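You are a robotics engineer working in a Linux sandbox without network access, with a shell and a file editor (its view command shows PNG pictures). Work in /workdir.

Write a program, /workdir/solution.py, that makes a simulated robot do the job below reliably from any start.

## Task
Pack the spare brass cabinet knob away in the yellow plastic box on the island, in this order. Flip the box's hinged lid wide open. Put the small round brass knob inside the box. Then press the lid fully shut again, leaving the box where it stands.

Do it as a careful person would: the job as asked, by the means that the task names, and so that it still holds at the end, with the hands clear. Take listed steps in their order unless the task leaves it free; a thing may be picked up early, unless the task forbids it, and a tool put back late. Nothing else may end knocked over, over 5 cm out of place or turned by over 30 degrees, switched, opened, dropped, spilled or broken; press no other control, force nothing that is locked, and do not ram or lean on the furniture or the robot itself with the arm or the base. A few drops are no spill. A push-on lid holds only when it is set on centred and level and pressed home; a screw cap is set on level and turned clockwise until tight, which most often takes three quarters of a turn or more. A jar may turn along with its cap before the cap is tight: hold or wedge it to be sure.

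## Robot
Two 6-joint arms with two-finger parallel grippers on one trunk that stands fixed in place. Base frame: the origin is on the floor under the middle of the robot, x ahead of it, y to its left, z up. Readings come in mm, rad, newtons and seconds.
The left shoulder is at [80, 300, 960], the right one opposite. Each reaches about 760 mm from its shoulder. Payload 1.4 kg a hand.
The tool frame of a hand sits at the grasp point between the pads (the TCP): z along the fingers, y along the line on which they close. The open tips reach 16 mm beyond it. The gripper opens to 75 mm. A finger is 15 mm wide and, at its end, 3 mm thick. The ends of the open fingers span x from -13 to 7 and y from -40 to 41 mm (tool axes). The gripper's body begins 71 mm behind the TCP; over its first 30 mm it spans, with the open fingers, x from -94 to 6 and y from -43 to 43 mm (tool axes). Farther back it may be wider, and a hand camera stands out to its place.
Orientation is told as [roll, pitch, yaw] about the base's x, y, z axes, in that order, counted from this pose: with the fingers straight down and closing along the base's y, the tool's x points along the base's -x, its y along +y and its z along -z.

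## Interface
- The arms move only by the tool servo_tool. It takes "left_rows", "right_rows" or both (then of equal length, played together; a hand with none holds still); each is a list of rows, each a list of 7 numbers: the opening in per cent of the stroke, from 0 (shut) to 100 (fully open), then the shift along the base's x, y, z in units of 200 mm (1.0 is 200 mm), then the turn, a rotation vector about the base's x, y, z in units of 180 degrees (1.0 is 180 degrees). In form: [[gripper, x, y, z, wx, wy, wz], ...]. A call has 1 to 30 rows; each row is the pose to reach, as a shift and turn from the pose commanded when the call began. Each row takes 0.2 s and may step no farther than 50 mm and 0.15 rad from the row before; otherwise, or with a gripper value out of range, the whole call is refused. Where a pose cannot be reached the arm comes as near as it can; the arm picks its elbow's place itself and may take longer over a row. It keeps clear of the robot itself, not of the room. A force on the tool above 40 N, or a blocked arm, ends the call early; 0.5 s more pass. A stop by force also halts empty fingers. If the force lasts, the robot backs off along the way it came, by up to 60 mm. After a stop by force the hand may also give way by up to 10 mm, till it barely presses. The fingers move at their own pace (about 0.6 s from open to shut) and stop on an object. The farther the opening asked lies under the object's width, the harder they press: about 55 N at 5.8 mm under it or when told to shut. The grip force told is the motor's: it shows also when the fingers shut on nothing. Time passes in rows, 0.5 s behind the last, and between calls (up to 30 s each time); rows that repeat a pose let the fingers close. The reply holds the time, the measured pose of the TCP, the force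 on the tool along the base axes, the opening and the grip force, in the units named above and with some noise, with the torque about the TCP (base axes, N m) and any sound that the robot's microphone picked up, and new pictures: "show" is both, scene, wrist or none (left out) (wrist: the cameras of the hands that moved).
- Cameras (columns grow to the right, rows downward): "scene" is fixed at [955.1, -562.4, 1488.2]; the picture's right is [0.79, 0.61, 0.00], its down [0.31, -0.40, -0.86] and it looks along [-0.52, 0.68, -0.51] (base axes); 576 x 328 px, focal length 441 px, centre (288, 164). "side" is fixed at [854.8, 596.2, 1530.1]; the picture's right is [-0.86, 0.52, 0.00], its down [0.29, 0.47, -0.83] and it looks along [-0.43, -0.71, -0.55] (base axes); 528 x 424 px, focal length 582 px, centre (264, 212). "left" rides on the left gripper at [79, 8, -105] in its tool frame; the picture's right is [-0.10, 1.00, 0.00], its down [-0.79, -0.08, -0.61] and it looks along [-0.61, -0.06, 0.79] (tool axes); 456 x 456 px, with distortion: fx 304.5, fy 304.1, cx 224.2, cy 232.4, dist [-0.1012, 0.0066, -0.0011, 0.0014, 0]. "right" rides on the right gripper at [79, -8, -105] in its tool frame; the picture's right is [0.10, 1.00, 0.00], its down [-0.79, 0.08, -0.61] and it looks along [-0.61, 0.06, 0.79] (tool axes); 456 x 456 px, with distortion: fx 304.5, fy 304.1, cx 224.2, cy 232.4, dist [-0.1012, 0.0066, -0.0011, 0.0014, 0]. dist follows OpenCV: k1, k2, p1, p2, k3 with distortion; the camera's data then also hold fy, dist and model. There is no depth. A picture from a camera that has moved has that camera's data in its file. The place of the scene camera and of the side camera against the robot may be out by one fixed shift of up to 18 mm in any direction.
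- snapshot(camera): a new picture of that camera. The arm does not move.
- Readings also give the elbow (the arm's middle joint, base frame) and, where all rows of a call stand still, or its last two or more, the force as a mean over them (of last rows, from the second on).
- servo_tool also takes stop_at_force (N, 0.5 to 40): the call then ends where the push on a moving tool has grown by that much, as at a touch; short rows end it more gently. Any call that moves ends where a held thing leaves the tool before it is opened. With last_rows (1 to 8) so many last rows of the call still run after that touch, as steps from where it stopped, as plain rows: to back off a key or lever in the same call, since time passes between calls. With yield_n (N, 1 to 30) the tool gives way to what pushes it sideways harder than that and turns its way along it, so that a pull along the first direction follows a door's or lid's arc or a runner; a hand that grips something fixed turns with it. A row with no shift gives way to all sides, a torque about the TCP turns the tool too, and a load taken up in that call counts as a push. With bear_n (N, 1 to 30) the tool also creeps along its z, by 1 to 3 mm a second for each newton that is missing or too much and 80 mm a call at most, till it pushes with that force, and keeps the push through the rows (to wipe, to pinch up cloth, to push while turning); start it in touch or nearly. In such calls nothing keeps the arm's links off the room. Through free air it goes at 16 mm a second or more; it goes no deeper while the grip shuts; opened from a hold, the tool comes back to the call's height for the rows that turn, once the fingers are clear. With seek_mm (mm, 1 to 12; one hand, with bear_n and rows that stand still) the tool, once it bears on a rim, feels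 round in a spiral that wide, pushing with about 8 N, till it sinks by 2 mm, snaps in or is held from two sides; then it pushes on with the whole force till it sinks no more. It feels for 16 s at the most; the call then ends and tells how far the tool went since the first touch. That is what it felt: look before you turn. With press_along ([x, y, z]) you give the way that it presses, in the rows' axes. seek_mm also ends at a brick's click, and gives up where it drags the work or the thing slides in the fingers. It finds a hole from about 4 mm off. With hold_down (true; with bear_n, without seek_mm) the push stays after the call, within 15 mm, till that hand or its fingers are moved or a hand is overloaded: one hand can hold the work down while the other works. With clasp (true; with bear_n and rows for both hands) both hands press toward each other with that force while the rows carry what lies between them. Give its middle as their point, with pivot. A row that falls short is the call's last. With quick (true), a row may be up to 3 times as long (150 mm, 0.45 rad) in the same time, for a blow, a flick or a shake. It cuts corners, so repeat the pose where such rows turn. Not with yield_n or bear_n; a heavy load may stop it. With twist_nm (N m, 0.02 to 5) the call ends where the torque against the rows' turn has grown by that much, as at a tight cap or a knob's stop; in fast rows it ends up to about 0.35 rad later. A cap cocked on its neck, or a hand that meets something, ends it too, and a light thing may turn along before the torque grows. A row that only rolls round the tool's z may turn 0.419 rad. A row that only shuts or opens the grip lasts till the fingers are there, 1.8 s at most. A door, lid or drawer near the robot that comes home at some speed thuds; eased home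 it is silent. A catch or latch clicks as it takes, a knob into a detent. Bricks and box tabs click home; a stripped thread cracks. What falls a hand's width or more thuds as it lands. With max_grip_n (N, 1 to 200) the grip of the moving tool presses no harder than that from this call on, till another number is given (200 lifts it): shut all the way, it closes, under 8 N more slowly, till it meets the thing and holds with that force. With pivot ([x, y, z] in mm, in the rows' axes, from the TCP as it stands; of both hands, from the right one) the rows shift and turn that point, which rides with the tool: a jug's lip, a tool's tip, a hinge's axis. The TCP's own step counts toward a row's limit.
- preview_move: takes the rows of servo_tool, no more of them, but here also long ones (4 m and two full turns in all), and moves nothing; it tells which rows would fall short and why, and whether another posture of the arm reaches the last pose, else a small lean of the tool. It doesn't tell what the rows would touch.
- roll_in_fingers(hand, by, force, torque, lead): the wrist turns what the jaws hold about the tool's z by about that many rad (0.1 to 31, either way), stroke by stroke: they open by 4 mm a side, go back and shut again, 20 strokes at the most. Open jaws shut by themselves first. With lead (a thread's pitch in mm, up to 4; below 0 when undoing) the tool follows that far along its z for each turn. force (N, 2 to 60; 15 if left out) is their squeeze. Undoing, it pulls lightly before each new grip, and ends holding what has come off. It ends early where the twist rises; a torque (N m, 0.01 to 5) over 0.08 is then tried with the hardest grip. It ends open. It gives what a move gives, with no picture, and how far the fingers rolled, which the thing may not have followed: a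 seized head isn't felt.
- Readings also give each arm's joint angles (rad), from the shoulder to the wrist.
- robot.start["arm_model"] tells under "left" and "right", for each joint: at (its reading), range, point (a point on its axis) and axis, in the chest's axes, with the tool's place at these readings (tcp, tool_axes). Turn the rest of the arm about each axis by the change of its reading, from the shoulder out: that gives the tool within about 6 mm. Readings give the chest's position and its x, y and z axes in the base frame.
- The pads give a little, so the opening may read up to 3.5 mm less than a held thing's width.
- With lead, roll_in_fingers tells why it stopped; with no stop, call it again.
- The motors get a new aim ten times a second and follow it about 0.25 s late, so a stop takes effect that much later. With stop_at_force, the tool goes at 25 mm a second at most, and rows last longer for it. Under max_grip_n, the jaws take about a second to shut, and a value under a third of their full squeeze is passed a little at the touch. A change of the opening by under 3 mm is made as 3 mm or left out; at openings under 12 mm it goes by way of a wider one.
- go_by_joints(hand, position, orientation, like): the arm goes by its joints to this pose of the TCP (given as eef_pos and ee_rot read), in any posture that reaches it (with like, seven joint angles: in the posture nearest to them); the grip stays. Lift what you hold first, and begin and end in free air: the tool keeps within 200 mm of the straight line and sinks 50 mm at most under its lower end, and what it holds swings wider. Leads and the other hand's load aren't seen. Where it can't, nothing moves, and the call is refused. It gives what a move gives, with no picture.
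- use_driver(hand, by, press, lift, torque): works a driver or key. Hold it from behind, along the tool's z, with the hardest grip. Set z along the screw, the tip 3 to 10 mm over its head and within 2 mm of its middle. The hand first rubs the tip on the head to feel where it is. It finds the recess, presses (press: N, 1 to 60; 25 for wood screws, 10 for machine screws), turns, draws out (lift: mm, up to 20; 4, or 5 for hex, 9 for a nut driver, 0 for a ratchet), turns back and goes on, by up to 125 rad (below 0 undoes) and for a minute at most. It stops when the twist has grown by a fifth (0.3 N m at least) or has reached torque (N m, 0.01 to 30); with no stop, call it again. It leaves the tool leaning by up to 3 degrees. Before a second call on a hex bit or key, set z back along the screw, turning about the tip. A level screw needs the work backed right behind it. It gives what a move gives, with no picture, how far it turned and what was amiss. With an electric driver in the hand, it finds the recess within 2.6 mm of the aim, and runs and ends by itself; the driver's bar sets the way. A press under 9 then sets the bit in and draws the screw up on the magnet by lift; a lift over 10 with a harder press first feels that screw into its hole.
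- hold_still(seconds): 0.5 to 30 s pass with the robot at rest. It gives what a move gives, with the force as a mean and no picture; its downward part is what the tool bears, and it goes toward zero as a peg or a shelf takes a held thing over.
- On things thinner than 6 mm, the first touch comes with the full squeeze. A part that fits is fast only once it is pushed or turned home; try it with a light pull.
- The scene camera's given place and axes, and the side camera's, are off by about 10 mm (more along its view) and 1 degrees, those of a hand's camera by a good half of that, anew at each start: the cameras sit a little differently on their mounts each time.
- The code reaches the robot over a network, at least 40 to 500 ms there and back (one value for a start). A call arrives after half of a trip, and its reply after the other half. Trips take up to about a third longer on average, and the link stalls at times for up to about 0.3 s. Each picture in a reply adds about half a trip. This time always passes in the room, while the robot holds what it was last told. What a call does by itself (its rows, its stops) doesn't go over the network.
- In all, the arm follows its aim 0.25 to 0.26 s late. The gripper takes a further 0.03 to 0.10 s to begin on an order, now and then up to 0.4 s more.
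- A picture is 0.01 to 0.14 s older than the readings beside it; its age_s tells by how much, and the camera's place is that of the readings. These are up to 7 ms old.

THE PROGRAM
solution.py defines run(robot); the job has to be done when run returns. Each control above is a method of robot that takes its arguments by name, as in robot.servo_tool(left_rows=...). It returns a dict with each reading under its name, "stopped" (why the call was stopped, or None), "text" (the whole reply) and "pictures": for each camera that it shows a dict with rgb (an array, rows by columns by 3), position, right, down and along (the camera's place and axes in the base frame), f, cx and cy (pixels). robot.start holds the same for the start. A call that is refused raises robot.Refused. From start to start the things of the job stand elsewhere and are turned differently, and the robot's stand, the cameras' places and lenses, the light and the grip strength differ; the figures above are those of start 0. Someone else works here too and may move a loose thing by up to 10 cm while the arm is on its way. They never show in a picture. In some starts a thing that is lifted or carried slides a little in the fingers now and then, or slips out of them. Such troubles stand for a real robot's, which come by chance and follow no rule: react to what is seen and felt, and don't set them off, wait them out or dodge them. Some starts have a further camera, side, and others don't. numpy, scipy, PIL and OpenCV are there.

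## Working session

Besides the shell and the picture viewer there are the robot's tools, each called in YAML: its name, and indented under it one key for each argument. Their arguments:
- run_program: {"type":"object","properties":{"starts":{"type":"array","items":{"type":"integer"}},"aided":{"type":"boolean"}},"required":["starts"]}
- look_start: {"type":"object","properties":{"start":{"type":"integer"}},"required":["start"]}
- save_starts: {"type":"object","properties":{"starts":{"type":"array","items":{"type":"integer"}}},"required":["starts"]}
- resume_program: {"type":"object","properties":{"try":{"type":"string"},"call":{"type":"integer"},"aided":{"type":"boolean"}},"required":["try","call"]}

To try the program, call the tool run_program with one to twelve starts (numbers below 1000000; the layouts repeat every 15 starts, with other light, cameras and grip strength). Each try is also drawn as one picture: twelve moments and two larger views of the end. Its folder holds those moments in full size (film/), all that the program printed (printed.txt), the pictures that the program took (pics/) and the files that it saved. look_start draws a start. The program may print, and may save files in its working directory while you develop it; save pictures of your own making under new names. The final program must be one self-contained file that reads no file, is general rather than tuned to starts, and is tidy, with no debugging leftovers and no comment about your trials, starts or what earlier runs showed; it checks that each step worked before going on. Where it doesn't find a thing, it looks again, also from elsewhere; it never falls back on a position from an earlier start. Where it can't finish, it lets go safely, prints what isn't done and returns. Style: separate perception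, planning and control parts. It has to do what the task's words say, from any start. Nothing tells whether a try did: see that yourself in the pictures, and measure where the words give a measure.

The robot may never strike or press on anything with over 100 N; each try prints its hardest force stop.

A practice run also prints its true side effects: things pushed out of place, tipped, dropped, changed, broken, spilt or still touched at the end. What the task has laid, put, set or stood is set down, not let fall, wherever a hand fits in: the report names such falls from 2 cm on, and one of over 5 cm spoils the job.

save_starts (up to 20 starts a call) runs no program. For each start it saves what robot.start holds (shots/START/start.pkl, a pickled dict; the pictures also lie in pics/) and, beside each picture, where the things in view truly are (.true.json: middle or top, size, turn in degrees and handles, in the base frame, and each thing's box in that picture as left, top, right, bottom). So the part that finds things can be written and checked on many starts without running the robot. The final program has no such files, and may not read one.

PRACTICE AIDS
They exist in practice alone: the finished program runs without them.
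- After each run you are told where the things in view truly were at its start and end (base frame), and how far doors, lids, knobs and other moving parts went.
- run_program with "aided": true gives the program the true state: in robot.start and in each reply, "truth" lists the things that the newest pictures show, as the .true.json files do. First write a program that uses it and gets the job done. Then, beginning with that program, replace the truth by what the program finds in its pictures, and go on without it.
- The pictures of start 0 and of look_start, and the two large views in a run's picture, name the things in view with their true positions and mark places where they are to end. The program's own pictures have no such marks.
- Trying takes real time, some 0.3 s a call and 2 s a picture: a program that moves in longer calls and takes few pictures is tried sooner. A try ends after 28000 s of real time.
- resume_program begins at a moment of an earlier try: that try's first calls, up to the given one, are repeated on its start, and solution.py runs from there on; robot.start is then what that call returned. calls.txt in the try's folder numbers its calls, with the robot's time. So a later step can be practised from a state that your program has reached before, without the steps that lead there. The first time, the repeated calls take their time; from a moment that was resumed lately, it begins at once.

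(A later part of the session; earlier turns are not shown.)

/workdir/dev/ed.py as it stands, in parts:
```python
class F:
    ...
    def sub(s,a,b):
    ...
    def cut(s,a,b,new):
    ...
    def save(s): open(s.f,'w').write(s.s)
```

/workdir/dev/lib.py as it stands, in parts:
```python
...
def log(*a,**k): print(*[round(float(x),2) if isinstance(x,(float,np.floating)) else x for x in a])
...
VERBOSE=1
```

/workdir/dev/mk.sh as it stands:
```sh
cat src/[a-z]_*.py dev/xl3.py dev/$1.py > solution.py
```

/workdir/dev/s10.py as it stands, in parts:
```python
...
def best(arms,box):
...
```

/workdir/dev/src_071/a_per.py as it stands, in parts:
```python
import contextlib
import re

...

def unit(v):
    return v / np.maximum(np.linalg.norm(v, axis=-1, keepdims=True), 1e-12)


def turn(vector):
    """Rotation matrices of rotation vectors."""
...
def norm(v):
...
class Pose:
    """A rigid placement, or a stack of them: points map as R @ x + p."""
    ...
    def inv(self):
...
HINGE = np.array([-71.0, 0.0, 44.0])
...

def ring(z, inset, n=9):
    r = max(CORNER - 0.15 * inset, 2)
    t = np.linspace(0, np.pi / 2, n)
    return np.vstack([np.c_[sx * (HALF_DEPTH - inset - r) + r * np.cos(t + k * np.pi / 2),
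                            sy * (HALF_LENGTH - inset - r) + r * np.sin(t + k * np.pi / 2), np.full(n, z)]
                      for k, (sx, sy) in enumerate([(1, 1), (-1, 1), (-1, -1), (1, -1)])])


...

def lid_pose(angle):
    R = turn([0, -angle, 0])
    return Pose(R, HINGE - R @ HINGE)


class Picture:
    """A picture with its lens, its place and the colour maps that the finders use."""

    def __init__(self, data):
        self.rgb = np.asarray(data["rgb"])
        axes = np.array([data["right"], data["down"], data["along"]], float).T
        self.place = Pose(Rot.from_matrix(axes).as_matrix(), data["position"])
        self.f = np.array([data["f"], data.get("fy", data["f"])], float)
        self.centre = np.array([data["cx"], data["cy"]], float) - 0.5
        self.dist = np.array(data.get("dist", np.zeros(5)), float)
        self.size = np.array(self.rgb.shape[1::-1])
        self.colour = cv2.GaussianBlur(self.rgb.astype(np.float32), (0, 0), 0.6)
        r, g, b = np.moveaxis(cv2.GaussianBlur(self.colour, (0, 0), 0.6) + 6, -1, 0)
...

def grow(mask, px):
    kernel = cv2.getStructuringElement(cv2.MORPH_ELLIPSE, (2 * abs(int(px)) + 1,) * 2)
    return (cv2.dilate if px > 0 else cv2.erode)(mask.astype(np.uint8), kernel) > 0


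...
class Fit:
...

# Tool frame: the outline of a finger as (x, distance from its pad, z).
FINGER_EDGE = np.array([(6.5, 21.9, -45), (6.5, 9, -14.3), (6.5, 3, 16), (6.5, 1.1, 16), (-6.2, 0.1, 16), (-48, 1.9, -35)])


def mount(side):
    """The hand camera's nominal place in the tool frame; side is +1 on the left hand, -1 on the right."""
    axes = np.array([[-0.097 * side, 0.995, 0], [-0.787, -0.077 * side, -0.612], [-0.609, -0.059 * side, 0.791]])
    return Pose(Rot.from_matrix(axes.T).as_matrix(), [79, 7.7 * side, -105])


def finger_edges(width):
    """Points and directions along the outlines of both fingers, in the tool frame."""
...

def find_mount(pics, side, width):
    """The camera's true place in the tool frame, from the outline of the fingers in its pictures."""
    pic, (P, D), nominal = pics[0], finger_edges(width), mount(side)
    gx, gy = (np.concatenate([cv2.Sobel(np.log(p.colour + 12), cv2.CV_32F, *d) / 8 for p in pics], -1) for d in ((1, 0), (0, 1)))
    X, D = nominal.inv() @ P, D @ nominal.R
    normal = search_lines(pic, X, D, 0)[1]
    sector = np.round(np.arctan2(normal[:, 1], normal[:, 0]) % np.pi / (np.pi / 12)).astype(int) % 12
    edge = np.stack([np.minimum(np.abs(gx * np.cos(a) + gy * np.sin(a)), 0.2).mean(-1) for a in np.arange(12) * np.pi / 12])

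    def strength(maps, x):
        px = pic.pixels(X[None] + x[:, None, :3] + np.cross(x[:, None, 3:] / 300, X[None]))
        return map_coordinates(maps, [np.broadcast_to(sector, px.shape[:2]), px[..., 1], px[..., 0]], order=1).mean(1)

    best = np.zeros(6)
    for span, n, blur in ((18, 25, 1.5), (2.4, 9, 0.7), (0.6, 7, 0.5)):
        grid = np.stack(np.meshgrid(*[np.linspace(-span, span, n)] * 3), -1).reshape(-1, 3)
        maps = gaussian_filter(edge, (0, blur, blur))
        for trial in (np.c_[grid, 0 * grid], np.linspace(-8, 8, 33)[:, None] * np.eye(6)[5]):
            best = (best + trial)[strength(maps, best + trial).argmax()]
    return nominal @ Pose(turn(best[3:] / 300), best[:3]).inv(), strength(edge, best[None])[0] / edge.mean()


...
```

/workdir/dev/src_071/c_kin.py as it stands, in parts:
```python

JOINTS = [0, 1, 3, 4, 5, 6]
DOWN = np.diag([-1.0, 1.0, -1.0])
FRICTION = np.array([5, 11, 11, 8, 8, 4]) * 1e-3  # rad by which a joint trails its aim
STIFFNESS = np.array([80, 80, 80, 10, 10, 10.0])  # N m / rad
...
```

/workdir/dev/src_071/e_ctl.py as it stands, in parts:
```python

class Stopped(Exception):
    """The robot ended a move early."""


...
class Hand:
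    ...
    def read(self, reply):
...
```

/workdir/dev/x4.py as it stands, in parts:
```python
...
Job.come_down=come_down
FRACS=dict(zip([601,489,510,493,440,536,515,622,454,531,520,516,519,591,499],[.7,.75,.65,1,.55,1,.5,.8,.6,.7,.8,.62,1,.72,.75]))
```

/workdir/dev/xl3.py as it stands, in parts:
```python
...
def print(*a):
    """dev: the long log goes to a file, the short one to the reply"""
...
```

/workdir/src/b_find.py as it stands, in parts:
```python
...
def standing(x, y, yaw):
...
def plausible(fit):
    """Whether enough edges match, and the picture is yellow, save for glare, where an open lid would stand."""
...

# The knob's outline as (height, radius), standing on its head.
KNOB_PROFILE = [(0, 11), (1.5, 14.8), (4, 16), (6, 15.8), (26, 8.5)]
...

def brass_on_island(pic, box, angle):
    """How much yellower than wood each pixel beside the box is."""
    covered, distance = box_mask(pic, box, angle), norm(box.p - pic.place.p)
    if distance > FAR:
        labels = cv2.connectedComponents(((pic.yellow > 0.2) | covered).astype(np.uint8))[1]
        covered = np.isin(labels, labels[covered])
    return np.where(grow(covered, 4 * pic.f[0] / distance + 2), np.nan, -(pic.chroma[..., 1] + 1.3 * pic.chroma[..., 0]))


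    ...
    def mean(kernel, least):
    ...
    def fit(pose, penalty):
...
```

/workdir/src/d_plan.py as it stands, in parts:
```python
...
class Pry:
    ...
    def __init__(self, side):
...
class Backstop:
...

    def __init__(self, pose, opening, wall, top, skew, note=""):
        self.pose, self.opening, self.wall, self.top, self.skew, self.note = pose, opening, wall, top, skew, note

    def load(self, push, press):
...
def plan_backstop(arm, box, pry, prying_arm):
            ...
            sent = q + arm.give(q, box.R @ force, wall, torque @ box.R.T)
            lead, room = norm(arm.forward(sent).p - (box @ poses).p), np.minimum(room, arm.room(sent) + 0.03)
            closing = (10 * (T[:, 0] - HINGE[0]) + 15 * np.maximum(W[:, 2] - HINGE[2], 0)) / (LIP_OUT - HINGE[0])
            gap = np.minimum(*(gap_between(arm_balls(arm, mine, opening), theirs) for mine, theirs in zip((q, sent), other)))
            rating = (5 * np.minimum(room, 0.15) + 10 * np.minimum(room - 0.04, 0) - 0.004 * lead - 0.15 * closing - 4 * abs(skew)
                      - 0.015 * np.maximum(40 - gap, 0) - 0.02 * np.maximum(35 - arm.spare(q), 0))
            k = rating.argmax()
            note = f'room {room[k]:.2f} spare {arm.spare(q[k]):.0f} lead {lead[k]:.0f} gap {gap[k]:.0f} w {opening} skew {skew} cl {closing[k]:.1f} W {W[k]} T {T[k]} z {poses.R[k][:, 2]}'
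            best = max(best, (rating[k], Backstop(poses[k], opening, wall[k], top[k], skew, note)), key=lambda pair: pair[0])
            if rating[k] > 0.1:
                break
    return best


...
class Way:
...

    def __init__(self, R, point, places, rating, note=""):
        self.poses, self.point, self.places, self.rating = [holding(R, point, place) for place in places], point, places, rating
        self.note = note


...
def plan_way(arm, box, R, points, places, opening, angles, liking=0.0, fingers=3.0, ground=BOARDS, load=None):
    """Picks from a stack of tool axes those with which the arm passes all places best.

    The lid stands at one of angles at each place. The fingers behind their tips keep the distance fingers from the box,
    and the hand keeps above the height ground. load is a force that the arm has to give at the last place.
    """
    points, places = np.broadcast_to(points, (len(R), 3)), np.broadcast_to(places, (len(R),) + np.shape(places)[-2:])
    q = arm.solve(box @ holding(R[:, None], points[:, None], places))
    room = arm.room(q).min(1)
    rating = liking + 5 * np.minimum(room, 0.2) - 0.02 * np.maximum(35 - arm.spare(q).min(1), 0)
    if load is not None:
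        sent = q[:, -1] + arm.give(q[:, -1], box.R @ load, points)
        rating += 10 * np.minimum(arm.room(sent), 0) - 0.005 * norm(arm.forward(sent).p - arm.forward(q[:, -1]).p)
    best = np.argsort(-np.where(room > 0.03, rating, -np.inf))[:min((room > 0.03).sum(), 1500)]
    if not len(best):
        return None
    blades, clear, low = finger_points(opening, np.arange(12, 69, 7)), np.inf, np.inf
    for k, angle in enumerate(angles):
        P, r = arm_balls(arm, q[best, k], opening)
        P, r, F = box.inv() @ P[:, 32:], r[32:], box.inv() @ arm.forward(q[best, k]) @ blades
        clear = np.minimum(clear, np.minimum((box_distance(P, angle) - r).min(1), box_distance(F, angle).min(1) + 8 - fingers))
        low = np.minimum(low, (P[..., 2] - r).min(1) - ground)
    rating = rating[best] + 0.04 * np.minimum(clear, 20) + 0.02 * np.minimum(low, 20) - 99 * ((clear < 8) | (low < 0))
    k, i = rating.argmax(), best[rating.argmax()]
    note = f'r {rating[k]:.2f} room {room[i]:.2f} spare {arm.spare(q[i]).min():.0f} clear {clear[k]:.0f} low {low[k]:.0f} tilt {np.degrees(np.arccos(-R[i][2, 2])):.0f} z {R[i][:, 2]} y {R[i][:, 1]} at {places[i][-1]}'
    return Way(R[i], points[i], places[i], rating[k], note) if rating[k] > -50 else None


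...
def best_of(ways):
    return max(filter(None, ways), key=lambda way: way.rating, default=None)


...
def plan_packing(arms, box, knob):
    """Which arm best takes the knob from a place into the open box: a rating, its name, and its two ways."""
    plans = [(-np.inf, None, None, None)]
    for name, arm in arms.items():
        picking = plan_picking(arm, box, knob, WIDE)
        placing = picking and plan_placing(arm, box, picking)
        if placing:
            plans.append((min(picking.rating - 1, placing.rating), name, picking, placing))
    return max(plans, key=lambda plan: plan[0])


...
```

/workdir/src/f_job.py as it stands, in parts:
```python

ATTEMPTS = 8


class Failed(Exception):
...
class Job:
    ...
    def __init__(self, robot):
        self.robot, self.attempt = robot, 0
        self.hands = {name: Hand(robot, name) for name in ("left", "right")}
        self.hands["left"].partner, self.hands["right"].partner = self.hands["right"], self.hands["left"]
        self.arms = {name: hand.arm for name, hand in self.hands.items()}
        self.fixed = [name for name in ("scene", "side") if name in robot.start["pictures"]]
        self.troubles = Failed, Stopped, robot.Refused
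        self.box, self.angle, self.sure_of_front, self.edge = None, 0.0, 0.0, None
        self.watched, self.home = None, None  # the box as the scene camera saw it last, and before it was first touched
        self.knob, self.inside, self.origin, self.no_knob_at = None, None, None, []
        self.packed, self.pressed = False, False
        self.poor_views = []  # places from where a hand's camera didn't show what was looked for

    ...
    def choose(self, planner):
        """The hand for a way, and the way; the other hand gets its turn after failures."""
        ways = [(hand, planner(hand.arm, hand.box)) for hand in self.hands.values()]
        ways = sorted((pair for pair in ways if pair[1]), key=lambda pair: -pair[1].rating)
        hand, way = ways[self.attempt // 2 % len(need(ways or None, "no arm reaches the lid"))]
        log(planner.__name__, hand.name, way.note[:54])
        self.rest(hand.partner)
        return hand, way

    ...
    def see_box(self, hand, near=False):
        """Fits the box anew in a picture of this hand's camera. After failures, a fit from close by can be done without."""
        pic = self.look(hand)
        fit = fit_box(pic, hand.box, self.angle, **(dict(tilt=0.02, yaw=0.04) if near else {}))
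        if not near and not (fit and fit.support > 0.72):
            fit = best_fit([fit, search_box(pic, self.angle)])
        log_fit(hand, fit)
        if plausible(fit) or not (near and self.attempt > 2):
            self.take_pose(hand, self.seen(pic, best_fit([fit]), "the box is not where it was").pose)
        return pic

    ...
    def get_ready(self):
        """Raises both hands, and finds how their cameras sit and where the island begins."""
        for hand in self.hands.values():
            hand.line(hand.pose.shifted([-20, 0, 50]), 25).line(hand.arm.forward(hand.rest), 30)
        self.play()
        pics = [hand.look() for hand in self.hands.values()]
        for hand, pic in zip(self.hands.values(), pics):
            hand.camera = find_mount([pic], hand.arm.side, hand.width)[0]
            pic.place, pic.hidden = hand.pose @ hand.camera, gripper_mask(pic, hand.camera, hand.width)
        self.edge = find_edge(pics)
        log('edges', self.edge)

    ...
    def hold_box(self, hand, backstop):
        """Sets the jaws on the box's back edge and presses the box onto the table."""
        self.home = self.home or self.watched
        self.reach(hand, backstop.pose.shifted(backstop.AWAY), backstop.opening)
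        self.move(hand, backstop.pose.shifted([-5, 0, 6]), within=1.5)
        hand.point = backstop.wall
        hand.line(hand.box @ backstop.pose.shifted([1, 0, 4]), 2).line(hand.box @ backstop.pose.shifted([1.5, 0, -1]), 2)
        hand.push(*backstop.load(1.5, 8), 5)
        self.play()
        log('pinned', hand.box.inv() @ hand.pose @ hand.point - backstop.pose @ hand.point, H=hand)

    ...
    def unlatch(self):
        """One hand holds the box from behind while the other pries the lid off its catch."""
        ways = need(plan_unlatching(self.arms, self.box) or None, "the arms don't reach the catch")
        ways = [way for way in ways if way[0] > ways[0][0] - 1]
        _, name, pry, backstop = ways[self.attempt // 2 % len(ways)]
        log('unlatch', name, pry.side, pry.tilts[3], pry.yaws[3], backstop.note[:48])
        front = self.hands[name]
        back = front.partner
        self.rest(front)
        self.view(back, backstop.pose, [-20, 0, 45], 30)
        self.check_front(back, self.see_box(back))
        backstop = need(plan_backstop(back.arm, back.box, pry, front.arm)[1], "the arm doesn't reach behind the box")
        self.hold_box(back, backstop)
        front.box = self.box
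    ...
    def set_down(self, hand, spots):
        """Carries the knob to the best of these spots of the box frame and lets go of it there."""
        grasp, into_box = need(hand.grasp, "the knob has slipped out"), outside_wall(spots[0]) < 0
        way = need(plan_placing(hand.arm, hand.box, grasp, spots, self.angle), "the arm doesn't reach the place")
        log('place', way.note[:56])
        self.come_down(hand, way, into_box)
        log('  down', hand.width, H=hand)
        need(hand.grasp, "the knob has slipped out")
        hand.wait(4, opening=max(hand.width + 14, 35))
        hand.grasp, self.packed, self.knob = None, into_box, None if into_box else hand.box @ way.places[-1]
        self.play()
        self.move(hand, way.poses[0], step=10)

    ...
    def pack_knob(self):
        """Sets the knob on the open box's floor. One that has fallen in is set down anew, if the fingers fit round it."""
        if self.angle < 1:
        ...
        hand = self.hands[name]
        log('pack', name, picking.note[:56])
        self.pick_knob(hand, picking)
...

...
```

```bash
cd /workdir && cp -r src dev/src_073 && sed -n '/^def plan_unlatching/,/^class Way/p' src/d_plan.py && python3 - <<'E'
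exec(open('dev/ed.py').read())
import re
a=F('a_per.py')
a.sub('import contextlib\n','''"""Packs the brass knob away in the yellow box: unlatch the lid, swing it open, set the knob in, press the lid shut.

The file has five parts: geometry, perception, planning, control, and the job that uses them. Lengths are in mm.
"""
import contextlib
''')
a.sub('''

def unit(v):''','''

# ----------------------------------------------------------------------------------------------------------------
# Geometry: poses, and the shapes of the box, the knob and the fingers
# ----------------------------------------------------------------------------------------------------------------

def unit(v):''')
a.sub('''def ring(z, inset, n=9):
''','''def ring(z, inset, n=9):
    """The box's rounded outline at a height."""
''')
a.sub('''def lid_pose(angle):
    R = turn([0, -angle, 0])
    return Pose(R, HINGE - R @ HINGE)

''','''def lid_pose(angle):
    R = turn([0, -angle, 0])
    return Pose(R, HINGE - R @ HINGE)


# The knob's outline as (height, radius), standing on its head.
KNOB_PROFILE = [(0, 11), (1.5, 14.8), (4, 16), (6, 15.8), (26, 8.5)]
KNOB = np.array([(r * np.cos(a), r * np.sin(a), z) for z, r in KNOB_PROFILE for a in np.arange(32) * np.pi / 16])

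# Tool frame: the outline of a finger as (x, distance from its pad, z).
FINGER_EDGE = np.array([(6.5, 21.9, -45), (6.5, 9, -14.3), (6.5, 3, 16), (6.5, 1.1, 16), (-6.2, 0.1, 16), (-48, 1.9, -35)])


# ----------------------------------------------------------------------------------------------------------------
# Perception: pictures in, places out
# ----------------------------------------------------------------------------------------------------------------
''')
a.cut('''# Tool frame: the outline of a finger as (x, distance from its pad, z).
FINGER_EDGE = np.array([(6.5, 21.9, -45), (6.5, 9, -14.3), (6.5, 3, 16), (6.5, 1.1, 16), (-6.2, 0.1, 16), (-48, 1.9, -35)])


def mount''','(side):','def mount')
a.sub('''def find_mount(pics, side, width):
    """The camera's true place in the tool frame, from the outline of the fingers in its pictures."""
    pic, (P, D), nominal = pics[0], finger_edges(width), mount(side)
    gx, gy = (np.concatenate([cv2.Sobel(np.log(p.colour + 12), cv2.CV_32F, *d) / 8 for p in pics], -1) for d in ((1, 0), (0, 1)))
''','''def find_mount(pic, side, width):
    """The camera's true place in the tool frame, from the outline of the fingers in its picture."""
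    (P, D), nominal = finger_edges(width), mount(side)
    gx, gy = (cv2.Sobel(np.log(pic.colour + 12), cv2.CV_32F, *d) / 8 for d in ((1, 0), (0, 1)))
''')
a.sub(".inv(), strength(edge, best[None])[0] / edge.mean()",".inv()")
a.sub('''def grow(mask, px):
''','''def grow(mask, px):
    """A mask widened by so many pixels, or narrowed if below zero."""
''')
b=F('b_find.py')
b.cut("# The knob's outline as","def brass_on_island","")
c=F('c_kin.py')
c.sub('''

JOINTS =''','''

# ----------------------------------------------------------------------------------------------------------------
# Planning: kinematics, clearances and the ways of the hands; nothing here moves the robot
# ----------------------------------------------------------------------------------------------------------------

JOINTS =''')
p=F('d_plan.py')
p.sub('''    def __init__(self, pose, opening, wall, top, skew, note=""):
        self.pose, self.opening, self.wall, self.top, self.skew, self.note = pose, opening, wall, top, skew, note
''','''    def __init__(self, pose, opening, wall, top, skew):
        self.pose, self.opening, self.wall, self.top, self.skew = pose, opening, wall, top, skew
''')
p.s=re.sub(r"\n +note = f'.*",'',p.s);p.save()
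p.sub('top[k], skew, note))','top[k], skew))')
p.sub('places, rating, note=""):','places, rating):')
p.sub('        self.note = note\n','')
p.sub('rating[k], note) if','rating[k]) if')
e=F('e_ctl.py')
e.sub('''

class Stopped''','''

# ----------------------------------------------------------------------------------------------------------------
# Control: turns goals and wanted forces into rows for the robot
# ----------------------------------------------------------------------------------------------------------------

class Stopped''')
j=F('f_job.py')
j.sub('''

ATTEMPTS = 8''','''

# ----------------------------------------------------------------------------------------------------------------
# The job
# ----------------------------------------------------------------------------------------------------------------

ATTEMPTS = 8''')
j.sub('find_mount([pic], hand.arm.side, hand.width)[0]','find_mount(pic, hand.arm.side, hand.width)')
j.sub('way.note[:54]','way.rating').sub('backstop.note[:48]','backstop.opening').sub('way.note[:56]','way.rating').sub('picking.note[:56]','picking.rating')
j.sub('''        """Fits the box anew in a picture of this hand's camera. After failures, a fit from close by can be done without."""''',
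 '''        """Fits the box anew in a picture of this hand's camera. A poor fit from close by leaves the last one standing."""''')
j.sub('if plausible(fit) or not (near and self.attempt > 2):','if plausible(fit) or not (near and (self.attempt > 2 or (fit and fit.support > 0.3))):')
j.sub('self.troubles = Failed, Stopped, robot.Refused','self.troubles = Failed, Stopped, robot.Refused, ValueError, cv2.error')
E
sed -i 's/find_mount(\[rpic(f)\],1 if name==.left. else -1,75)\[0\]/find_mount(rpic(f),1 if name=="left" else -1,75)/' dev/lib.py
cat > dev/final.py <<'E'
import glob,re
s=''.join(open(f).read() for f in sorted(glob.glob('/workdir/src/[a-z]_*.py')))
s=''.join(l for l in s.splitlines(True) if not re.match(r'\s*(VERBOSE and )?log\w*\(',l))
assert 'VERBOSE' not in s and 'truth' not in s
open('/workdir/solution.py','w').write(s)
E
python3 dev/final.py && python3 -c "import solution" && wc -l solution.py && (python3 -m pyflakes solution.py 2>&1 | head); awk 'length>128{print FILENAME": "FNR": "length}' solution.py | wc -l; awk 'length>120' solution.py | wc -l
```

```text
def plan_unlatching(arms, box):
    """Ways to unlatch the lid, best first: the name of the prying arm, its pry and the other arm's backstop."""
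    ways = []
    for name, other in (("left", "right"), ("right", "left")):
        for side in (1, -1):
            arm = arms[name]
            rating, pry = plan_pry(arm, box, side)
            if pry:
                more, backstop = plan_backstop(arms[other], box, pry, arm)
                if backstop:
                    ways.append((rating + more, name, pry, backstop))
    return sorted(ways, key=lambda way: -way[0])


class Way:
1926 solution.py
python3.13: No module named pyflakes
16
57
```

```bash
cd /workdir && python3 - <<'E'
s=open('dev/x4.py').read()
s=s.replace("[.7,.75,.65,1,.55,1,.5,.8,.6,.7,.8,.62,1,.72,.75]","[.35,.5,.4,.3,.3,.42,.3,.4,.42,.5,.45,.3,.4,.35,.5]")
open('dev/x4.py','w').write(s)
E
sh dev/mk.sh x4 && python3 -c "import solution"
```

```text
(no output)
```

run_program:
  starts: [76,77,78,80,81,82,83,84]
  aided: true

```text
start 76: the program ran to its end; ended at 287 s after 139 calls; force stops 0; side effects: none; picture: runs/074_start76/film.png
truly, at the start (base frame, mm): lunch box lid middle [487.0, 127.0, 957.0], turned to -0.0 degrees (shut 0.0, open 105.0); brass cabinet knob middle [563.0, -275.0, 903.0], turned 121.0 degrees; lunch box middle [489.0, 128.0, 911.0], turned -68.0 degrees; shelf edge with loose banding middle [710.0, 350.0, 899.0], turned 90.0 degrees; undrilled drawer front middle [740.0, -320.0, 899.0], turned 88.0 degrees
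truly, at the end (base frame, mm): lunch box lid middle [489.0, 128.0, 957.0], turned to -0.0 degrees (shut 0.0, open 105.0); brass cabinet knob middle [484.0, 125.0, 907.0], turned 72.0 degrees; lunch box middle [491.0, 129.0, 912.0], turned -68.0 degrees; shelf edge with loose banding middle [710.0, 350.0, 899.0], turned 90.0 degrees; undrilled drawer front middle [740.0, -320.0, 899.0], turned 88.0 degrees
truly, parts that move: lunch box lid turns from 0 (shut) to 105 (open) degrees: -0 at the start, -0 to 105 on the way, -0 at the end
pried 19 2.63  |box -2,0,1 0d lid 2.3
DROP 0.5 28  |box 2,1,1 0d lid 105.0
pack_knob: dev drop
  failed  |box 2,1,1 0d lid 105.0
REALIGN right True [-2.5  0.7 -2.8]
Done: the knob is in the box and the lid is latched.

start 77: the program ran to its end; ended at 449 s after 235 calls; force stops 0; side effects: none; picture: runs/074_start77/film.png
truly, at the start (base frame, mm): lunch box lid middle [510.0, 93.0, 957.0], turned to -0.0 degrees (shut 0.0, open 105.0); brass cabinet knob middle [580.0, -242.0, 903.0], turned 169.0 degrees; lunch box middle [510.0, 90.0, 911.0], turned -178.0 degrees; shelf edge with loose banding middle [710.0, 250.0, 899.0], turned 90.0 degrees; undrilled drawer front middle [740.0, -420.0, 899.0], turned 88.0 degrees
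truly, at the end (base frame, mm): lunch box lid middle [516.0, 82.0, 957.0], turned to -0.0 degrees (shut 0.0, open 105.0); brass cabinet knob middle [487.0, 92.0, 907.0], turned -49.0 degrees; lunch box middle [516.0, 79.0, 912.0], turned 175.0 degrees; shelf edge with loose banding middle [710.0, 250.0, 899.0], turned 90.0 degrees; undrilled drawer front middle [740.0, -420.0, 899.0], turned 88.0 degrees
truly, parts that move: lunch box lid turns from 0 (shut) to 105 (open) degrees: -0 at the start, -0 to 105 on the way, -0 at the end
pried 19 0.39  |box 1,-1,0 -2d lid -0.0
pried 22 4.8  |box 5,-5,0 -7d lid 2.6
DROP 0.4 45  |box 5,-11,1 -8d lid 105.0
pack_knob: dev drop
  failed  |box 5,-11,1 -8d lid 105.0 heard: thud
REALIGN right True [-1.8  0.2  4.7]
pack_knob: the fingers missed the knob
  failed  |box 5,-11,1 -8d lid 105.0
pack_knob: the fingers missed the knob
  failed  |box 5,-11,1 -8d lid 105.0
Done: the knob is in the box and the lid is latched.

start 78: the program ran to its end; ended at 404 s after 164 calls; force stops 0; side effects: knob was dropped, not set down; brass cabinet knob was let fall 21 cm into its place; picture: runs/074_start78/film.png
truly, at the start (base frame, mm): lunch box lid middle [493.0, 148.0, 957.0], turned to -0.0 degrees (shut 0.0, open 105.0); brass cabinet knob middle [545.0, -100.0, 903.0], turned 18.0 degrees; lunch box middle [493.0, 145.0, 911.0], turned 173.0 degrees; shelf edge with loose banding middle [710.0, 350.0, 899.0], turned 90.0 degrees; undrilled drawer front middle [740.0, -320.0, 899.0], turned 88.0 degrees
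truly, at the end (base frame, mm): lunch box lid middle [479.0, 33.0, 1000.0], turned to 105.0 degrees (shut 0.0, open 105.0); brass cabinet knob middle [718.0, -134.0, 903.0], turned -136.0 degrees; lunch box middle [492.0, 144.0, 912.0], turned 173.0 degrees; shelf edge with loose banding middle [710.0, 350.0, 899.0], turned 90.0 degrees; undrilled drawer front middle [740.0, -320.0, 899.0], turned 88.0 degrees
truly, parts that move: lunch box lid turns from 0 (shut) to 105 (open) degrees: -0 at the start, -0 to 105 on the way, 105 at the end; cordless heat gun trigger slides from 0 (shut) to 8 (open) mm: -0 at the start, -0 to -0 on the way, -0 at the end; caulk gun push rod slides from 0 (shut) to 140 (open) mm: 0 at the start, 0 to 0 on the way, 0 at the end; hot glue gun trigger slides from 0 (shut) to 8 (open) mm: -0 at the start, -0 to -0 on the way, -0 at the end
pried 19 3.94  |box 0,1,1 0d lid 2.4
DROP 0.3 58  |box -1,-1,1 0d lid 105.0
pack_knob: dev drop
  failed  |box -1,-1,1 0d lid 105.0 heard: thud
REALIGN left True [-0.9  0.   0.4]
pack_knob: the arm doesn't reach the knob
  failed  |box -1,-1,1 0d lid 105.0
pack_knob: the arm doesn't reach the knob
  failed  |box -1,-1,1 0d lid 105.0
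pack_knob: the arm doesn't reach the knob
  failed  |box -1,-1,1 0d lid 105.0
pack_knob: the arm doesn't reach the knob
  failed  |box -1,-1,1 0d lid 105.0
pack_knob: the arm doesn't reach the knob
  failed  |box -1,-1,1 0d lid 105.0
pack_knob: the arm doesn't reach the knob
  failed  |box -1,-1,1 0d lid 105.0
pack_knob: the arm doesn't reach the knob
  failed  |box -1,-1,1 0d lid 105.0
Not done: putting the knob in, shutting the lid, leaving the box in its place

start 80: the program ran to its end; ended at 307 s after 138 calls; force stops 0; side effects: none; picture: runs/074_start80/film.png
truly, at the start (base frame, mm): lunch box lid middle [535.0, 6.0, 957.0], turned to -0.0 degrees (shut 0.0, open 105.0); brass cabinet knob middle [534.0, -195.0, 903.0], turned -131.0 degrees; lunch box middle [536.0, 8.0, 911.0], turned -32.0 degrees
truly, at the end (base frame, mm): lunch box lid middle [529.0, 6.0, 957.0], turned to -0.0 degrees (shut 0.0, open 105.0); brass cabinet knob middle [532.0, 26.0, 907.0], turned 30.0 degrees; lunch box middle [531.0, 8.0, 912.0], turned -34.0 degrees; shelf edge with loose banding middle [760.0, 350.0, 899.0], turned 90.0 degrees
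truly, parts that move: lunch box lid turns from 0 (shut) to 105 (open) degrees: -0 at the start, -0 to 105 on the way, -0 at the end
pried 19 3.34  |box -11,-7,1 -1d lid 2.5
pack_knob: the knob has moved
  failed  |box -6,0,1 -2d lid 105.0
DROP 0.42 23  |box -6,0,1 -2d lid 105.0
pack_knob: dev drop
  failed  |box -6,0,1 -2d lid 105.0
REALIGN right True [ 1.3 -0.   6.1]
Done: the knob is in the box and the lid is latched.

start 81: the program ran to its end; ended at 577 s after 300 calls; force stops 0; side effects: none; picture: runs/074_start81/film.png
truly, at the start (base frame, mm): lunch box lid middle [514.0, 68.0, 957.0], turned to -0.0 degrees (shut 0.0, open 105.0); brass cabinet knob middle [486.0, -128.0, 903.0], turned 54.0 degrees; lunch box middle [515.0, 65.0, 911.0], turned -163.0 degrees; shelf edge with loose banding middle [710.0, 300.0, 899.0], turned 90.0 degrees; undrilled drawer front middle [740.0, -370.0, 899.0], turned 88.0 degrees
truly, at the end (base frame, mm): lunch box lid middle [509.0, 67.0, 957.0], turned to -0.0 degrees (shut 0.0, open 105.0); brass cabinet knob middle [511.0, 66.0, 907.0], turned 39.0 degrees; lunch box middle [510.0, 64.0, 912.0], turned -157.0 degrees; shelf edge with loose banding middle [710.0, 300.0, 899.0], turned 90.0 degrees; undrilled drawer front middle [740.0, -370.0, 899.0], turned 88.0 degrees
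truly, parts that move: lunch box lid turns from 0 (shut) to 105 (open) degrees: -0 at the start, -0 to 105 on the way, -0 at the end
pried 19 0.59  |box -7,4,1 6d lid -0.0
pried 22 0.56  |box -19,11,1 17d lid -0.0
open_lid: the box is not where it was
  failed  |box -41,7,1 38d lid -0.0
pried 19 0.49  |box -49,8,1 38d lid -0.0
pried 22 0.47  |box -52,9,1 38d lid -0.0
pried 25 3.62  |box -60,14,1 35d lid 2.5
pack_knob: the box is not where it was
  failed  |box -56,11,1 35d lid 105.0
DROP 0.3 35  |box -56,18,1 36d lid 105.0
pack_knob: dev drop
  failed  |box -56,18,1 36d lid 105.0 heard: thud
REALIGN right True [-2.9  2.6  2.5]
slid [-56.3 -18.    0. ] -35.39 [(2.7, array([68., 52., 36.])), (2.3, array([-68.,  52.,  36.]))]  |box -5,-1,1 6d lid -0.0
Done: the knob is in the box and the lid is latched.

start 82: the program ran to its end; ended at 503 s after 278 calls; force stops 0; side effects: knob on the floor; picture: runs/074_start82/film.png
truly, at the start (base frame, mm): lunch box lid middle [620.0, 90.0, 957.0], turned to -0.0 degrees (shut 0.0, open 105.0); brass cabinet knob middle [512.0, -326.0, 903.0], turned -98.0 degrees; lunch box middle [622.0, 88.0, 911.0], turned -129.0 degrees; shelf edge with loose banding middle [810.0, 250.0, 899.0], turned 90.0 degrees
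truly, at the end (base frame, mm): lunch box lid middle [713.0, 16.0, 1000.0], turned to 105.0 degrees (shut 0.0, open 105.0); brass cabinet knob middle [506.0, -350.0, 13.0], turned 40.0 degrees; lunch box middle [625.0, 85.0, 912.0], turned -128.0 degrees
truly, parts that move: lunch box lid turns from 0 (shut) to 105 (open) degrees: -0 at the start, -0 to 105 on the way, 105 at the end
relay 0.81 1.61 right
ready_knob: stopped in row 9 (right hand): the held thing left the tool; the commanded pose is now the measured one
  failed  |box 0,0,0 0d lid -0.0
REALIGN right True [-2.9 -0.4 -1.2]
REALIGN left True [-1.1  0.3  0.6]
relay 0.89 1.66 right
pried 19 3.29  |box 0,0,1 0d lid 2.4
DROP 0.4 25  |box 3,-3,1 1d lid 105.0
pack_knob: dev drop
  failed  |box 3,-3,1 1d lid 105.0
REALIGN left True [-2.9  1.1  3.8]
pack_knob: the knob is not where it was
  failed  |box 3,-3,1 1d lid 105.0
pack_knob: the knob is not to be seen
  failed  |box 3,-3,1 1d lid 105.0
pack_knob: the knob is not where it was
  failed  |box 3,-3,1 1d lid 105.0
pack_knob: the knob is not to be seen
  failed  |box 3,-3,1 1d lid 105.0
pack_knob: the knob is not where it was
  failed  |box 3,-3,1 1d lid 105.0
pack_knob: the knob is not to be seen
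  failed  |box 3,-3,1 1d lid 105.0
pack_knob: the knob is not where it was
  failed  |box 3,-3,1 1d lid 105.0
Not done: putting the knob in, shutting the lid, leaving the box in its place

start 83: the program ran to its end; ended at 547 s after 215 calls; force stops 0; side effects: none; picture: runs/074_start83/film.png
truly, at the start (base frame, mm): lunch box lid middle [455.0, -11.0, 957.0], turned to -0.0 degrees (shut 0.0, open 105.0); brass cabinet knob middle [513.0, -233.0, 903.0], turned 25.0 degrees; lunch box middle [454.0, -8.0, 911.0], turned 21.0 degrees; shelf edge with loose banding middle [710.0, 350.0, 899.0], turned 90.0 degrees; undrilled drawer front middle [740.0, -320.0, 899.0], turned 88.0 degrees
truly, at the end (base frame, mm): lunch box lid middle [454.0, -9.0, 957.0], turned to -0.0 degrees (shut 0.0, open 105.0); brass cabinet knob middle [454.0, -3.0, 907.0], turned 26.0 degrees; lunch box middle [453.0, -7.0, 912.0], turned 20.0 degrees; shelf edge with loose banding middle [710.0, 350.0, 899.0], turned 90.0 degrees; undrilled drawer front middle [740.0, -320.0, 899.0], turned 88.0 degrees
truly, parts that move: lunch box lid turns from 0 (shut) to 105 (open) degrees: -0 at the start, -0 to 105 on the way, -0 at the end
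pried 19 3.23  |box 0,-3,1 -1d lid 2.4
DROP 0.42 19  |box -1,1,1 0d lid 105.0
pack_knob: dev drop
  failed  |box -1,1,1 0d lid 105.0
REALIGN right True [ 2.6  0.6 -3.2]
pack_knob: the knob has moved
  failed  |box -1,1,1 0d lid 105.0
pack_knob: the knob has moved
  failed  |box -1,1,1 0d lid 105.0
pack_knob: the arm doesn't reach the knob
  failed  |box -1,1,1 0d lid 105.0
pack_knob: the knob has moved
  failed  |box -1,1,1 0d lid 105.0
pack_knob: the arm doesn't reach the knob
  failed  |box -1,1,1 0d lid 105.0
Done: the knob is in the box and the lid is latched.

start 84: the program ran to its end; ended at 317 s after 130 calls; force stops 0; side effects: knob was dropped, not set down; brass cabinet knob was let fall 5 cm into its place; picture: runs/074_start84/film.png
truly, at the start (base frame, mm): lunch box lid middle [529.0, 27.0, 957.0], turned to -0.0 degrees (shut 0.0, open 105.0); brass cabinet knob middle [437.0, -201.0, 903.0], turned 1.0 degrees; lunch box middle [531.0, 29.0, 911.0], turned -53.0 degrees
truly, at the end (base frame, mm): lunch box lid middle [533.0, 31.0, 957.0], turned to -0.0 degrees (shut 0.0, open 105.0); brass cabinet knob middle [541.0, 38.0, 907.0], turned -72.0 degrees; lunch box middle [535.0, 33.0, 912.0], turned -53.0 degrees; shelf edge with loose banding middle [760.0, 350.0, 899.0], turned 90.0 degrees
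truly, parts that move: lunch box lid turns from 0 (shut) to 105 (open) degrees: -0 at the start, -0 to 105 on the way, -0 at the end
pried 19 2.92  |box -1,0,1 0d lid 2.5
DROP 0.5 28  |box 4,4,1 0d lid 105.0
pack_knob: dev drop
  failed  |box 4,4,1 0d lid 105.0
REALIGN right True [ 0.4 -0.5 -1.4]
Done: the knob is in the box and the lid is latched.
```

```bash
cd /workdir && for s in 77 78 82 83 84; do echo "--- $s"; grep "knob [0-9]" runs/074_start$s/trace.txt | sed -E 's/^([0-9.]+ [lr] n[0-9]+).*knob ([0-9,-]+ t[0-9]+).*/\1 \2/' | tail -n +2 | head -16| tr '\n' ';'; echo; done; echo; sed -n '/^unlatch/,/== open_lid/p' runs/074_start81/log.txt | cut -c1-110 | head -32; sed -n '/dev drop/,/== pack_knob/p' runs/074_start83/log.txt | grep -v -E "^(REALIGN|box |  failed|  peaks)" | cut -c1-70 | head -30
```

```text
--- 77
231.4 r n6 579,-244,963 t0;237.3 r n21 624,-139,903 t109;239.6 r n8 618,-131,903 t109;273.8 r n5 620,-134,903 t109;277.1 r n10 651,-188,903 t109;310.6 r n5 660,-188,904 t99;312.2 r n3 659,-185,903 t109;348.3 r n5 659,-191,906 t88;353.2 r n6 657,-191,961 t88;360.8 r n30 494,82,1119 t76;363.2 r n9 490,79,965 t88;365.7 r n6 486,79,932 t88;366.9 r n3 488,80,937 t88;369.6 r n4 488,77,910 t88;371.2 r n4 487,82,907 t106;373.1 r n6 487,83,907 t109;
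--- 78
146.7 l n5 545,-97,903 t1;148.7 l n6 545,-97,960 t1;155.3 l n20 718,-134,903 t0;
--- 82
40.5 r n5 512,-328,903 t1;42.3 r n6 513,-328,966 t1;45.8 r n17 544,-274,903 t0;90.9 r n6 544,-274,965 t1;94.6 r n13 528,-71,959 t7;96.4 r n6 527,-72,923 t6;97.8 r n3 531,-71,930 t7;99.1 r n3 524,-73,921 t6;100.3 r n3 527,-72,927 t6;101.7 r n4 529,-72,904 t3;103.3 r n4 530,-72,903 t0;219.0 l n5 529,-70,903 t1;220.8 l n6 528,-69,958 t2;225.1 l n13 467,110,903 t109;227.3 l n8 567,-386,13 t109;230.4 l n12 506,-350,13 t109;
--- 83
160.6 r n6 511,-233,963 t1;165.3 r n10 490,-121,903 t0;442.1 r n5 492,-123,903 t1;444.2 r n6 490,-124,959 t1;449.4 r n13 450,-10,947 t2;452.9 r n7 453,-6,926 t2;454.4 r n3 453,-6,928 t1;457.5 r n3 453,-4,931 t1;459.3 r n4 454,-3,907 t1;
--- 84
170.5 r n6 437,-203,961 t1;176.1 r n17 566,52,907 t109;218.9 r n5 568,51,907 t108;220.9 r n6 568,51,963 t109;224.4 r n9 544,36,960 t110;227.4 r n6 544,36,933 t109;228.8 r n3 545,40,934 t109;231.5 r n3 544,39,931 t109;233.0 r n4 542,36,907 t109;272.4 l n24 541,38,907 t109;

unlatch left 1 57.0 13.0 44.0
pinned [ 0.8 -0.8 -3.9]  |box 0,0,1 0d lid -0.0
  miss [ 0.4 -0.2 -1.9] 21.0 13.0  |box 0,0,1 0d lid -0.0
  miss [ 0.3  2.4 -0.7] 21.0 13.0  |box 0,0,1 0d lid -0.0
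  miss [ 0.1  2.9 -0.5] 21.0 13.0  |box 1,0,1 -1d lid -0.0
  miss [ 0.3  1.  -1.2] 21.0 13.0  |box 2,0,1 -1d lid -0.0
pried 19 0.59  |box -7,4,1 6d lid -0.0
  miss [ 0.5  0.4 -1.9] 21.0 13.0  |box -7,4,1 6d lid -0.0
  miss [ 0.7  0.9 -1.2] 21.0 13.0  |box -7,4,1 6d lid -0.0
pried 22 0.56  |box -19,11,1 17d lid -0.0
  miss [ 0.3 -0.1 -1.6] 21.0 13.0  |box -19,10,1 17d lid -0.0
  fit l 0.08 15 [-11.6  -7.7 -14. ] [ 0.5  0.3 -0.3] 0.0
open_lid: the box is not where it was
  failed  |box -41,7,1 38d lid -0.0
box [ 0.4 12.8] 0.94 0.87 78 2.0 0.0
box [  0.  -12.1] -0.88 0.97 138 2.0 0.0
  ease 0.9
plan_opening left 2.2
lid 0.0 0.76  |box -44,5,0 36d lid -0.0
unlatch left 1 57.0 13.0 44.0
pinned [ 1.   0.4 -5.8]  |box -44,6,1 36d lid -0.0
  miss [ 0.3  0.6 -1.4] 21.0 13.0  |box -45,6,1 36d lid -0.0
pried 19 0.49  |box -49,8,1 38d lid -0.0
  miss [ 0.3  1.5 -1.2] 21.0 13.0  |box -49,8,1 38d lid -0.0
  miss [ 0.3  1.6 -1.4] 21.0 13.0  |box -49,8,1 38d lid -0.0
  miss [ 0.5 -0.3 -2.1] 21.0 13.0  |box -49,8,1 38d lid -0.0
pried 22 0.47  |box -52,9,1 38d lid -0.0
  miss [ 0.4  1.4 -1.1] 21.0 13.0  |box -52,9,1 38d lid -0.0
  miss [ 0.3  0.6 -0.9] 21.0 13.0  |box -52,9,1 38d lid -0.0
pried 25 3.62  |box -60,14,1 35d lid 2.5
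plan_opening left 2.2
lid 0.0 3.8  |box -60,14,1 35d lid 2.6
pack_knob: dev drop
  closer [ 491.4 -125.   890. ] [ 491.4 -125.   890. ] True
pack right 3.14
  at knob [-3.7 -7.1 23.9]  |box -1,1,1 0d lid 105.0
  at knob [ 2.  -2.9 20.5]  |box -1,1,1 0d lid 105.0
pack_knob: the knob has moved
  closer [ 491.1 -124.9  890. ] [ 491.1 -124.9  890. ] True
pack right 3.14
  at knob [-1.8 -2.9 22. ]  |box -1,1,1 0d lid 105.0
pack_knob: the knob has moved
  closer [ 492.3 -124.1  890. ] [ 492.3 -124.1  890. ] True
pack left 2.44
pack_knob: the arm doesn't reach the knob
  closer [ 492.7 -124.6  890. ] [ 492.7 -124.6  890. ] True
pack right 3.14
  at knob [-2.6 -3.8 20.2]  |box -1,1,1 0d lid 105.0
pack_knob: the knob has moved
  closer [ 490.4 -125.2  890. ] [ 490.4 -125.2  890. ] True
pack left 2.46
pack_knob: the arm doesn't reach the knob
  closer [ 492.7 -124.8  890. ] [ 492.7 -124.8  890. ] True
pack right 3.14
  at knob [-3.1 -1.  18.9]  |box -1,1,1 0d lid 105.0
  at knob [-2.3 -3.2 -0.8]  |box -1,1,1 0d lid 105.0
  at knob [ 1.3 -2.1  1.3]  |box -1,1,1 0d lid 105.0
  grip 16.2  |box -1,1,1 0d lid 105.0
place 2.14
  down 16.2  |box -1,1,1 0d lid 105.0
  inside 0.4 [-4.1  0.2  3. ]
== pack_knob 463.8
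```

```bash
cd /workdir && awk '$1>20 && $1<125' runs/074_start81/trace.txt | grep -E " n(2[0-9]|30) " | cut -c1-200 | sed -E 's/ q \[[^]]*\]//' | head -14; ls runs/074_start81/pics/0[0-7]*.png | xargs -n1 basename | sed 's/.png//' | tr '\n' ' '; ls runs/074_start81/film | tr '\n' ' '; ls runs/074_start83/pics/1[01]*.png | xargs -n1 basename | sed 's/.png//' | tr '\n' ' '
```

```text
69.1 l n25 cmd-pose [ 4.5 -5.2 18.2] goal-pose [9.2 3.9 9.6] qc-q [  5 -11 -16 -40 -17   8] F [ 2.4 -0.2 -3.5]  |box -7,4,1 6d lid -0.0
69.1 r n25 cmd-pose [ -7.3  -6.  -52.2] goal-pose [ 0.4 -2.7  3.5] qc-q [ 12  60  15  75 112 -42] F [ 7.2 -1.8  9.3]  |box -7,4,1 6d lid -0.0
99.5 l n25 cmd-pose [ 7.4 -4.6 19.9] goal-pose [10.6  3.9  9.3] qc-q [  3  -6 -15 -59  -7   3] F [ 0.6 -0.2 -1.4]  |box -19,10,1 17d lid -0.0
99.5 r n25 cmd-pose [ -9.6 -11.1 -52.6] goal-pose [-1.9 -7.8  3.1] qc-q [  2  51  36  76 102 -35] F [5.2 0.4 9.4]  |box -19,10,1 17d lid -0.0
118.6 l n25 cmd-pose [ 8.9 -2.5 23.4] goal-pose [10.   5.3  9.4] qc-q [ -1 -13 -13 -61   7   4] F [-1.4 -0.5 -1.9]  |box -41,7,1 40d lid 0.0
118.6 r n25 cmd-pose [-15.7 -13.5 -54. ] goal-pose [ -8.  -10.2   1.7] qc-q [ -2  51  37 113  86 -37] F [8.8 3.  9.1]  |box -41,7,1 40d lid 0.0
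000_left 000_right 000_scene 000_side 002_left 003_right 004_scene 006_left 009_scene 011_right 014_right 024_left 027_left 029_left 036_left 041_left 048_left 055_left 061_left 063_left 066_left 074_left 00_0s.png 01_21s.png 02_54s.png 03_82s.png 04_106s.png 05_151s.png 06_194s.png 07_278s.png 08_351s.png 09_413s.png 10_548s.png 11_577s.png 102_right 104_right 106_right 110_right 112_right 115_right 119_scene 
```

```bash
cd /workdir && python3 dev/mm.py 074_start81 4 380 film/02 film/03 film/04 041_left && cp dev/m.png dev/m1.png && python3 dev/mm.py 074_start83 4 380 106_right 110_right 112_right 115_right && python3 -c "
import cv2,numpy as np
cv2.imwrite('dev/m.png',np.vstack([cv2.imread('dev/m1.png'),cv2.imread('dev/m.png')]))"
cat > dev/s39.py <<'E'
exec(open('/workdir/dev/lib.py').read())
import re,collections
# box motion during each twist, by layout
D=collections.defaultdict(list)
for run in sorted(glob.glob('runs/06[3-9]*')+glob.glob('runs/07[1-9]*')):
    if '069_' in run: continue
    s=int(run.split('start')[1]);last=None;o=[]
    try: L=open(run+'/log.txt').read().split('\n')
    except: continue
    for l in L:
        m=re.search(r'\|box (\S+),(\S+),\S+ (\S+)d',l)
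        if not m: continue
        v=np.array(m.groups(),float)
        if l.startswith('pried') and last is not None: o.append(('+' if float(l.split()[2] if l.split()[2]!='None' else 0)>1.35 else '-')+'%d/%d'%(norm((v-last)[:2]),(v-last)[2]))
        last=v
    D[s%15].append(''.join(o))
for k in sorted(D): print(k,' '.join(D[k]))
E
python3 dev/s39.py
```

```text
0   +0/0+1/0+0/0 +0/0 +0/0 -10/5+0/0
1   +1/0   +1/1 +0/1
2 +0/0 +1/0 -1/1+2/-1
3     +1/0 +2/0 +1/0
4   +9/3   +8/0 +7/1
5  +3/-1 +4/-3 +4/-3 +11/-1
6   +2/2 -9/7-13/11-4/2-3/0+9/-3
7 -9/5+0/0 +1/0 +1/0 +1/0 +0/0
8    +1/0 +2/-1 +3/-1
9 +0/0 +0/0
10 +2/-1 +1/-1
11     +1/0 +1/1 -1/1+2/1
12     +1/0 +1/0 +0/0
13    +1/0+1/-1+1/0 +1/0 +0/0
14 -3/-1+0/0
```

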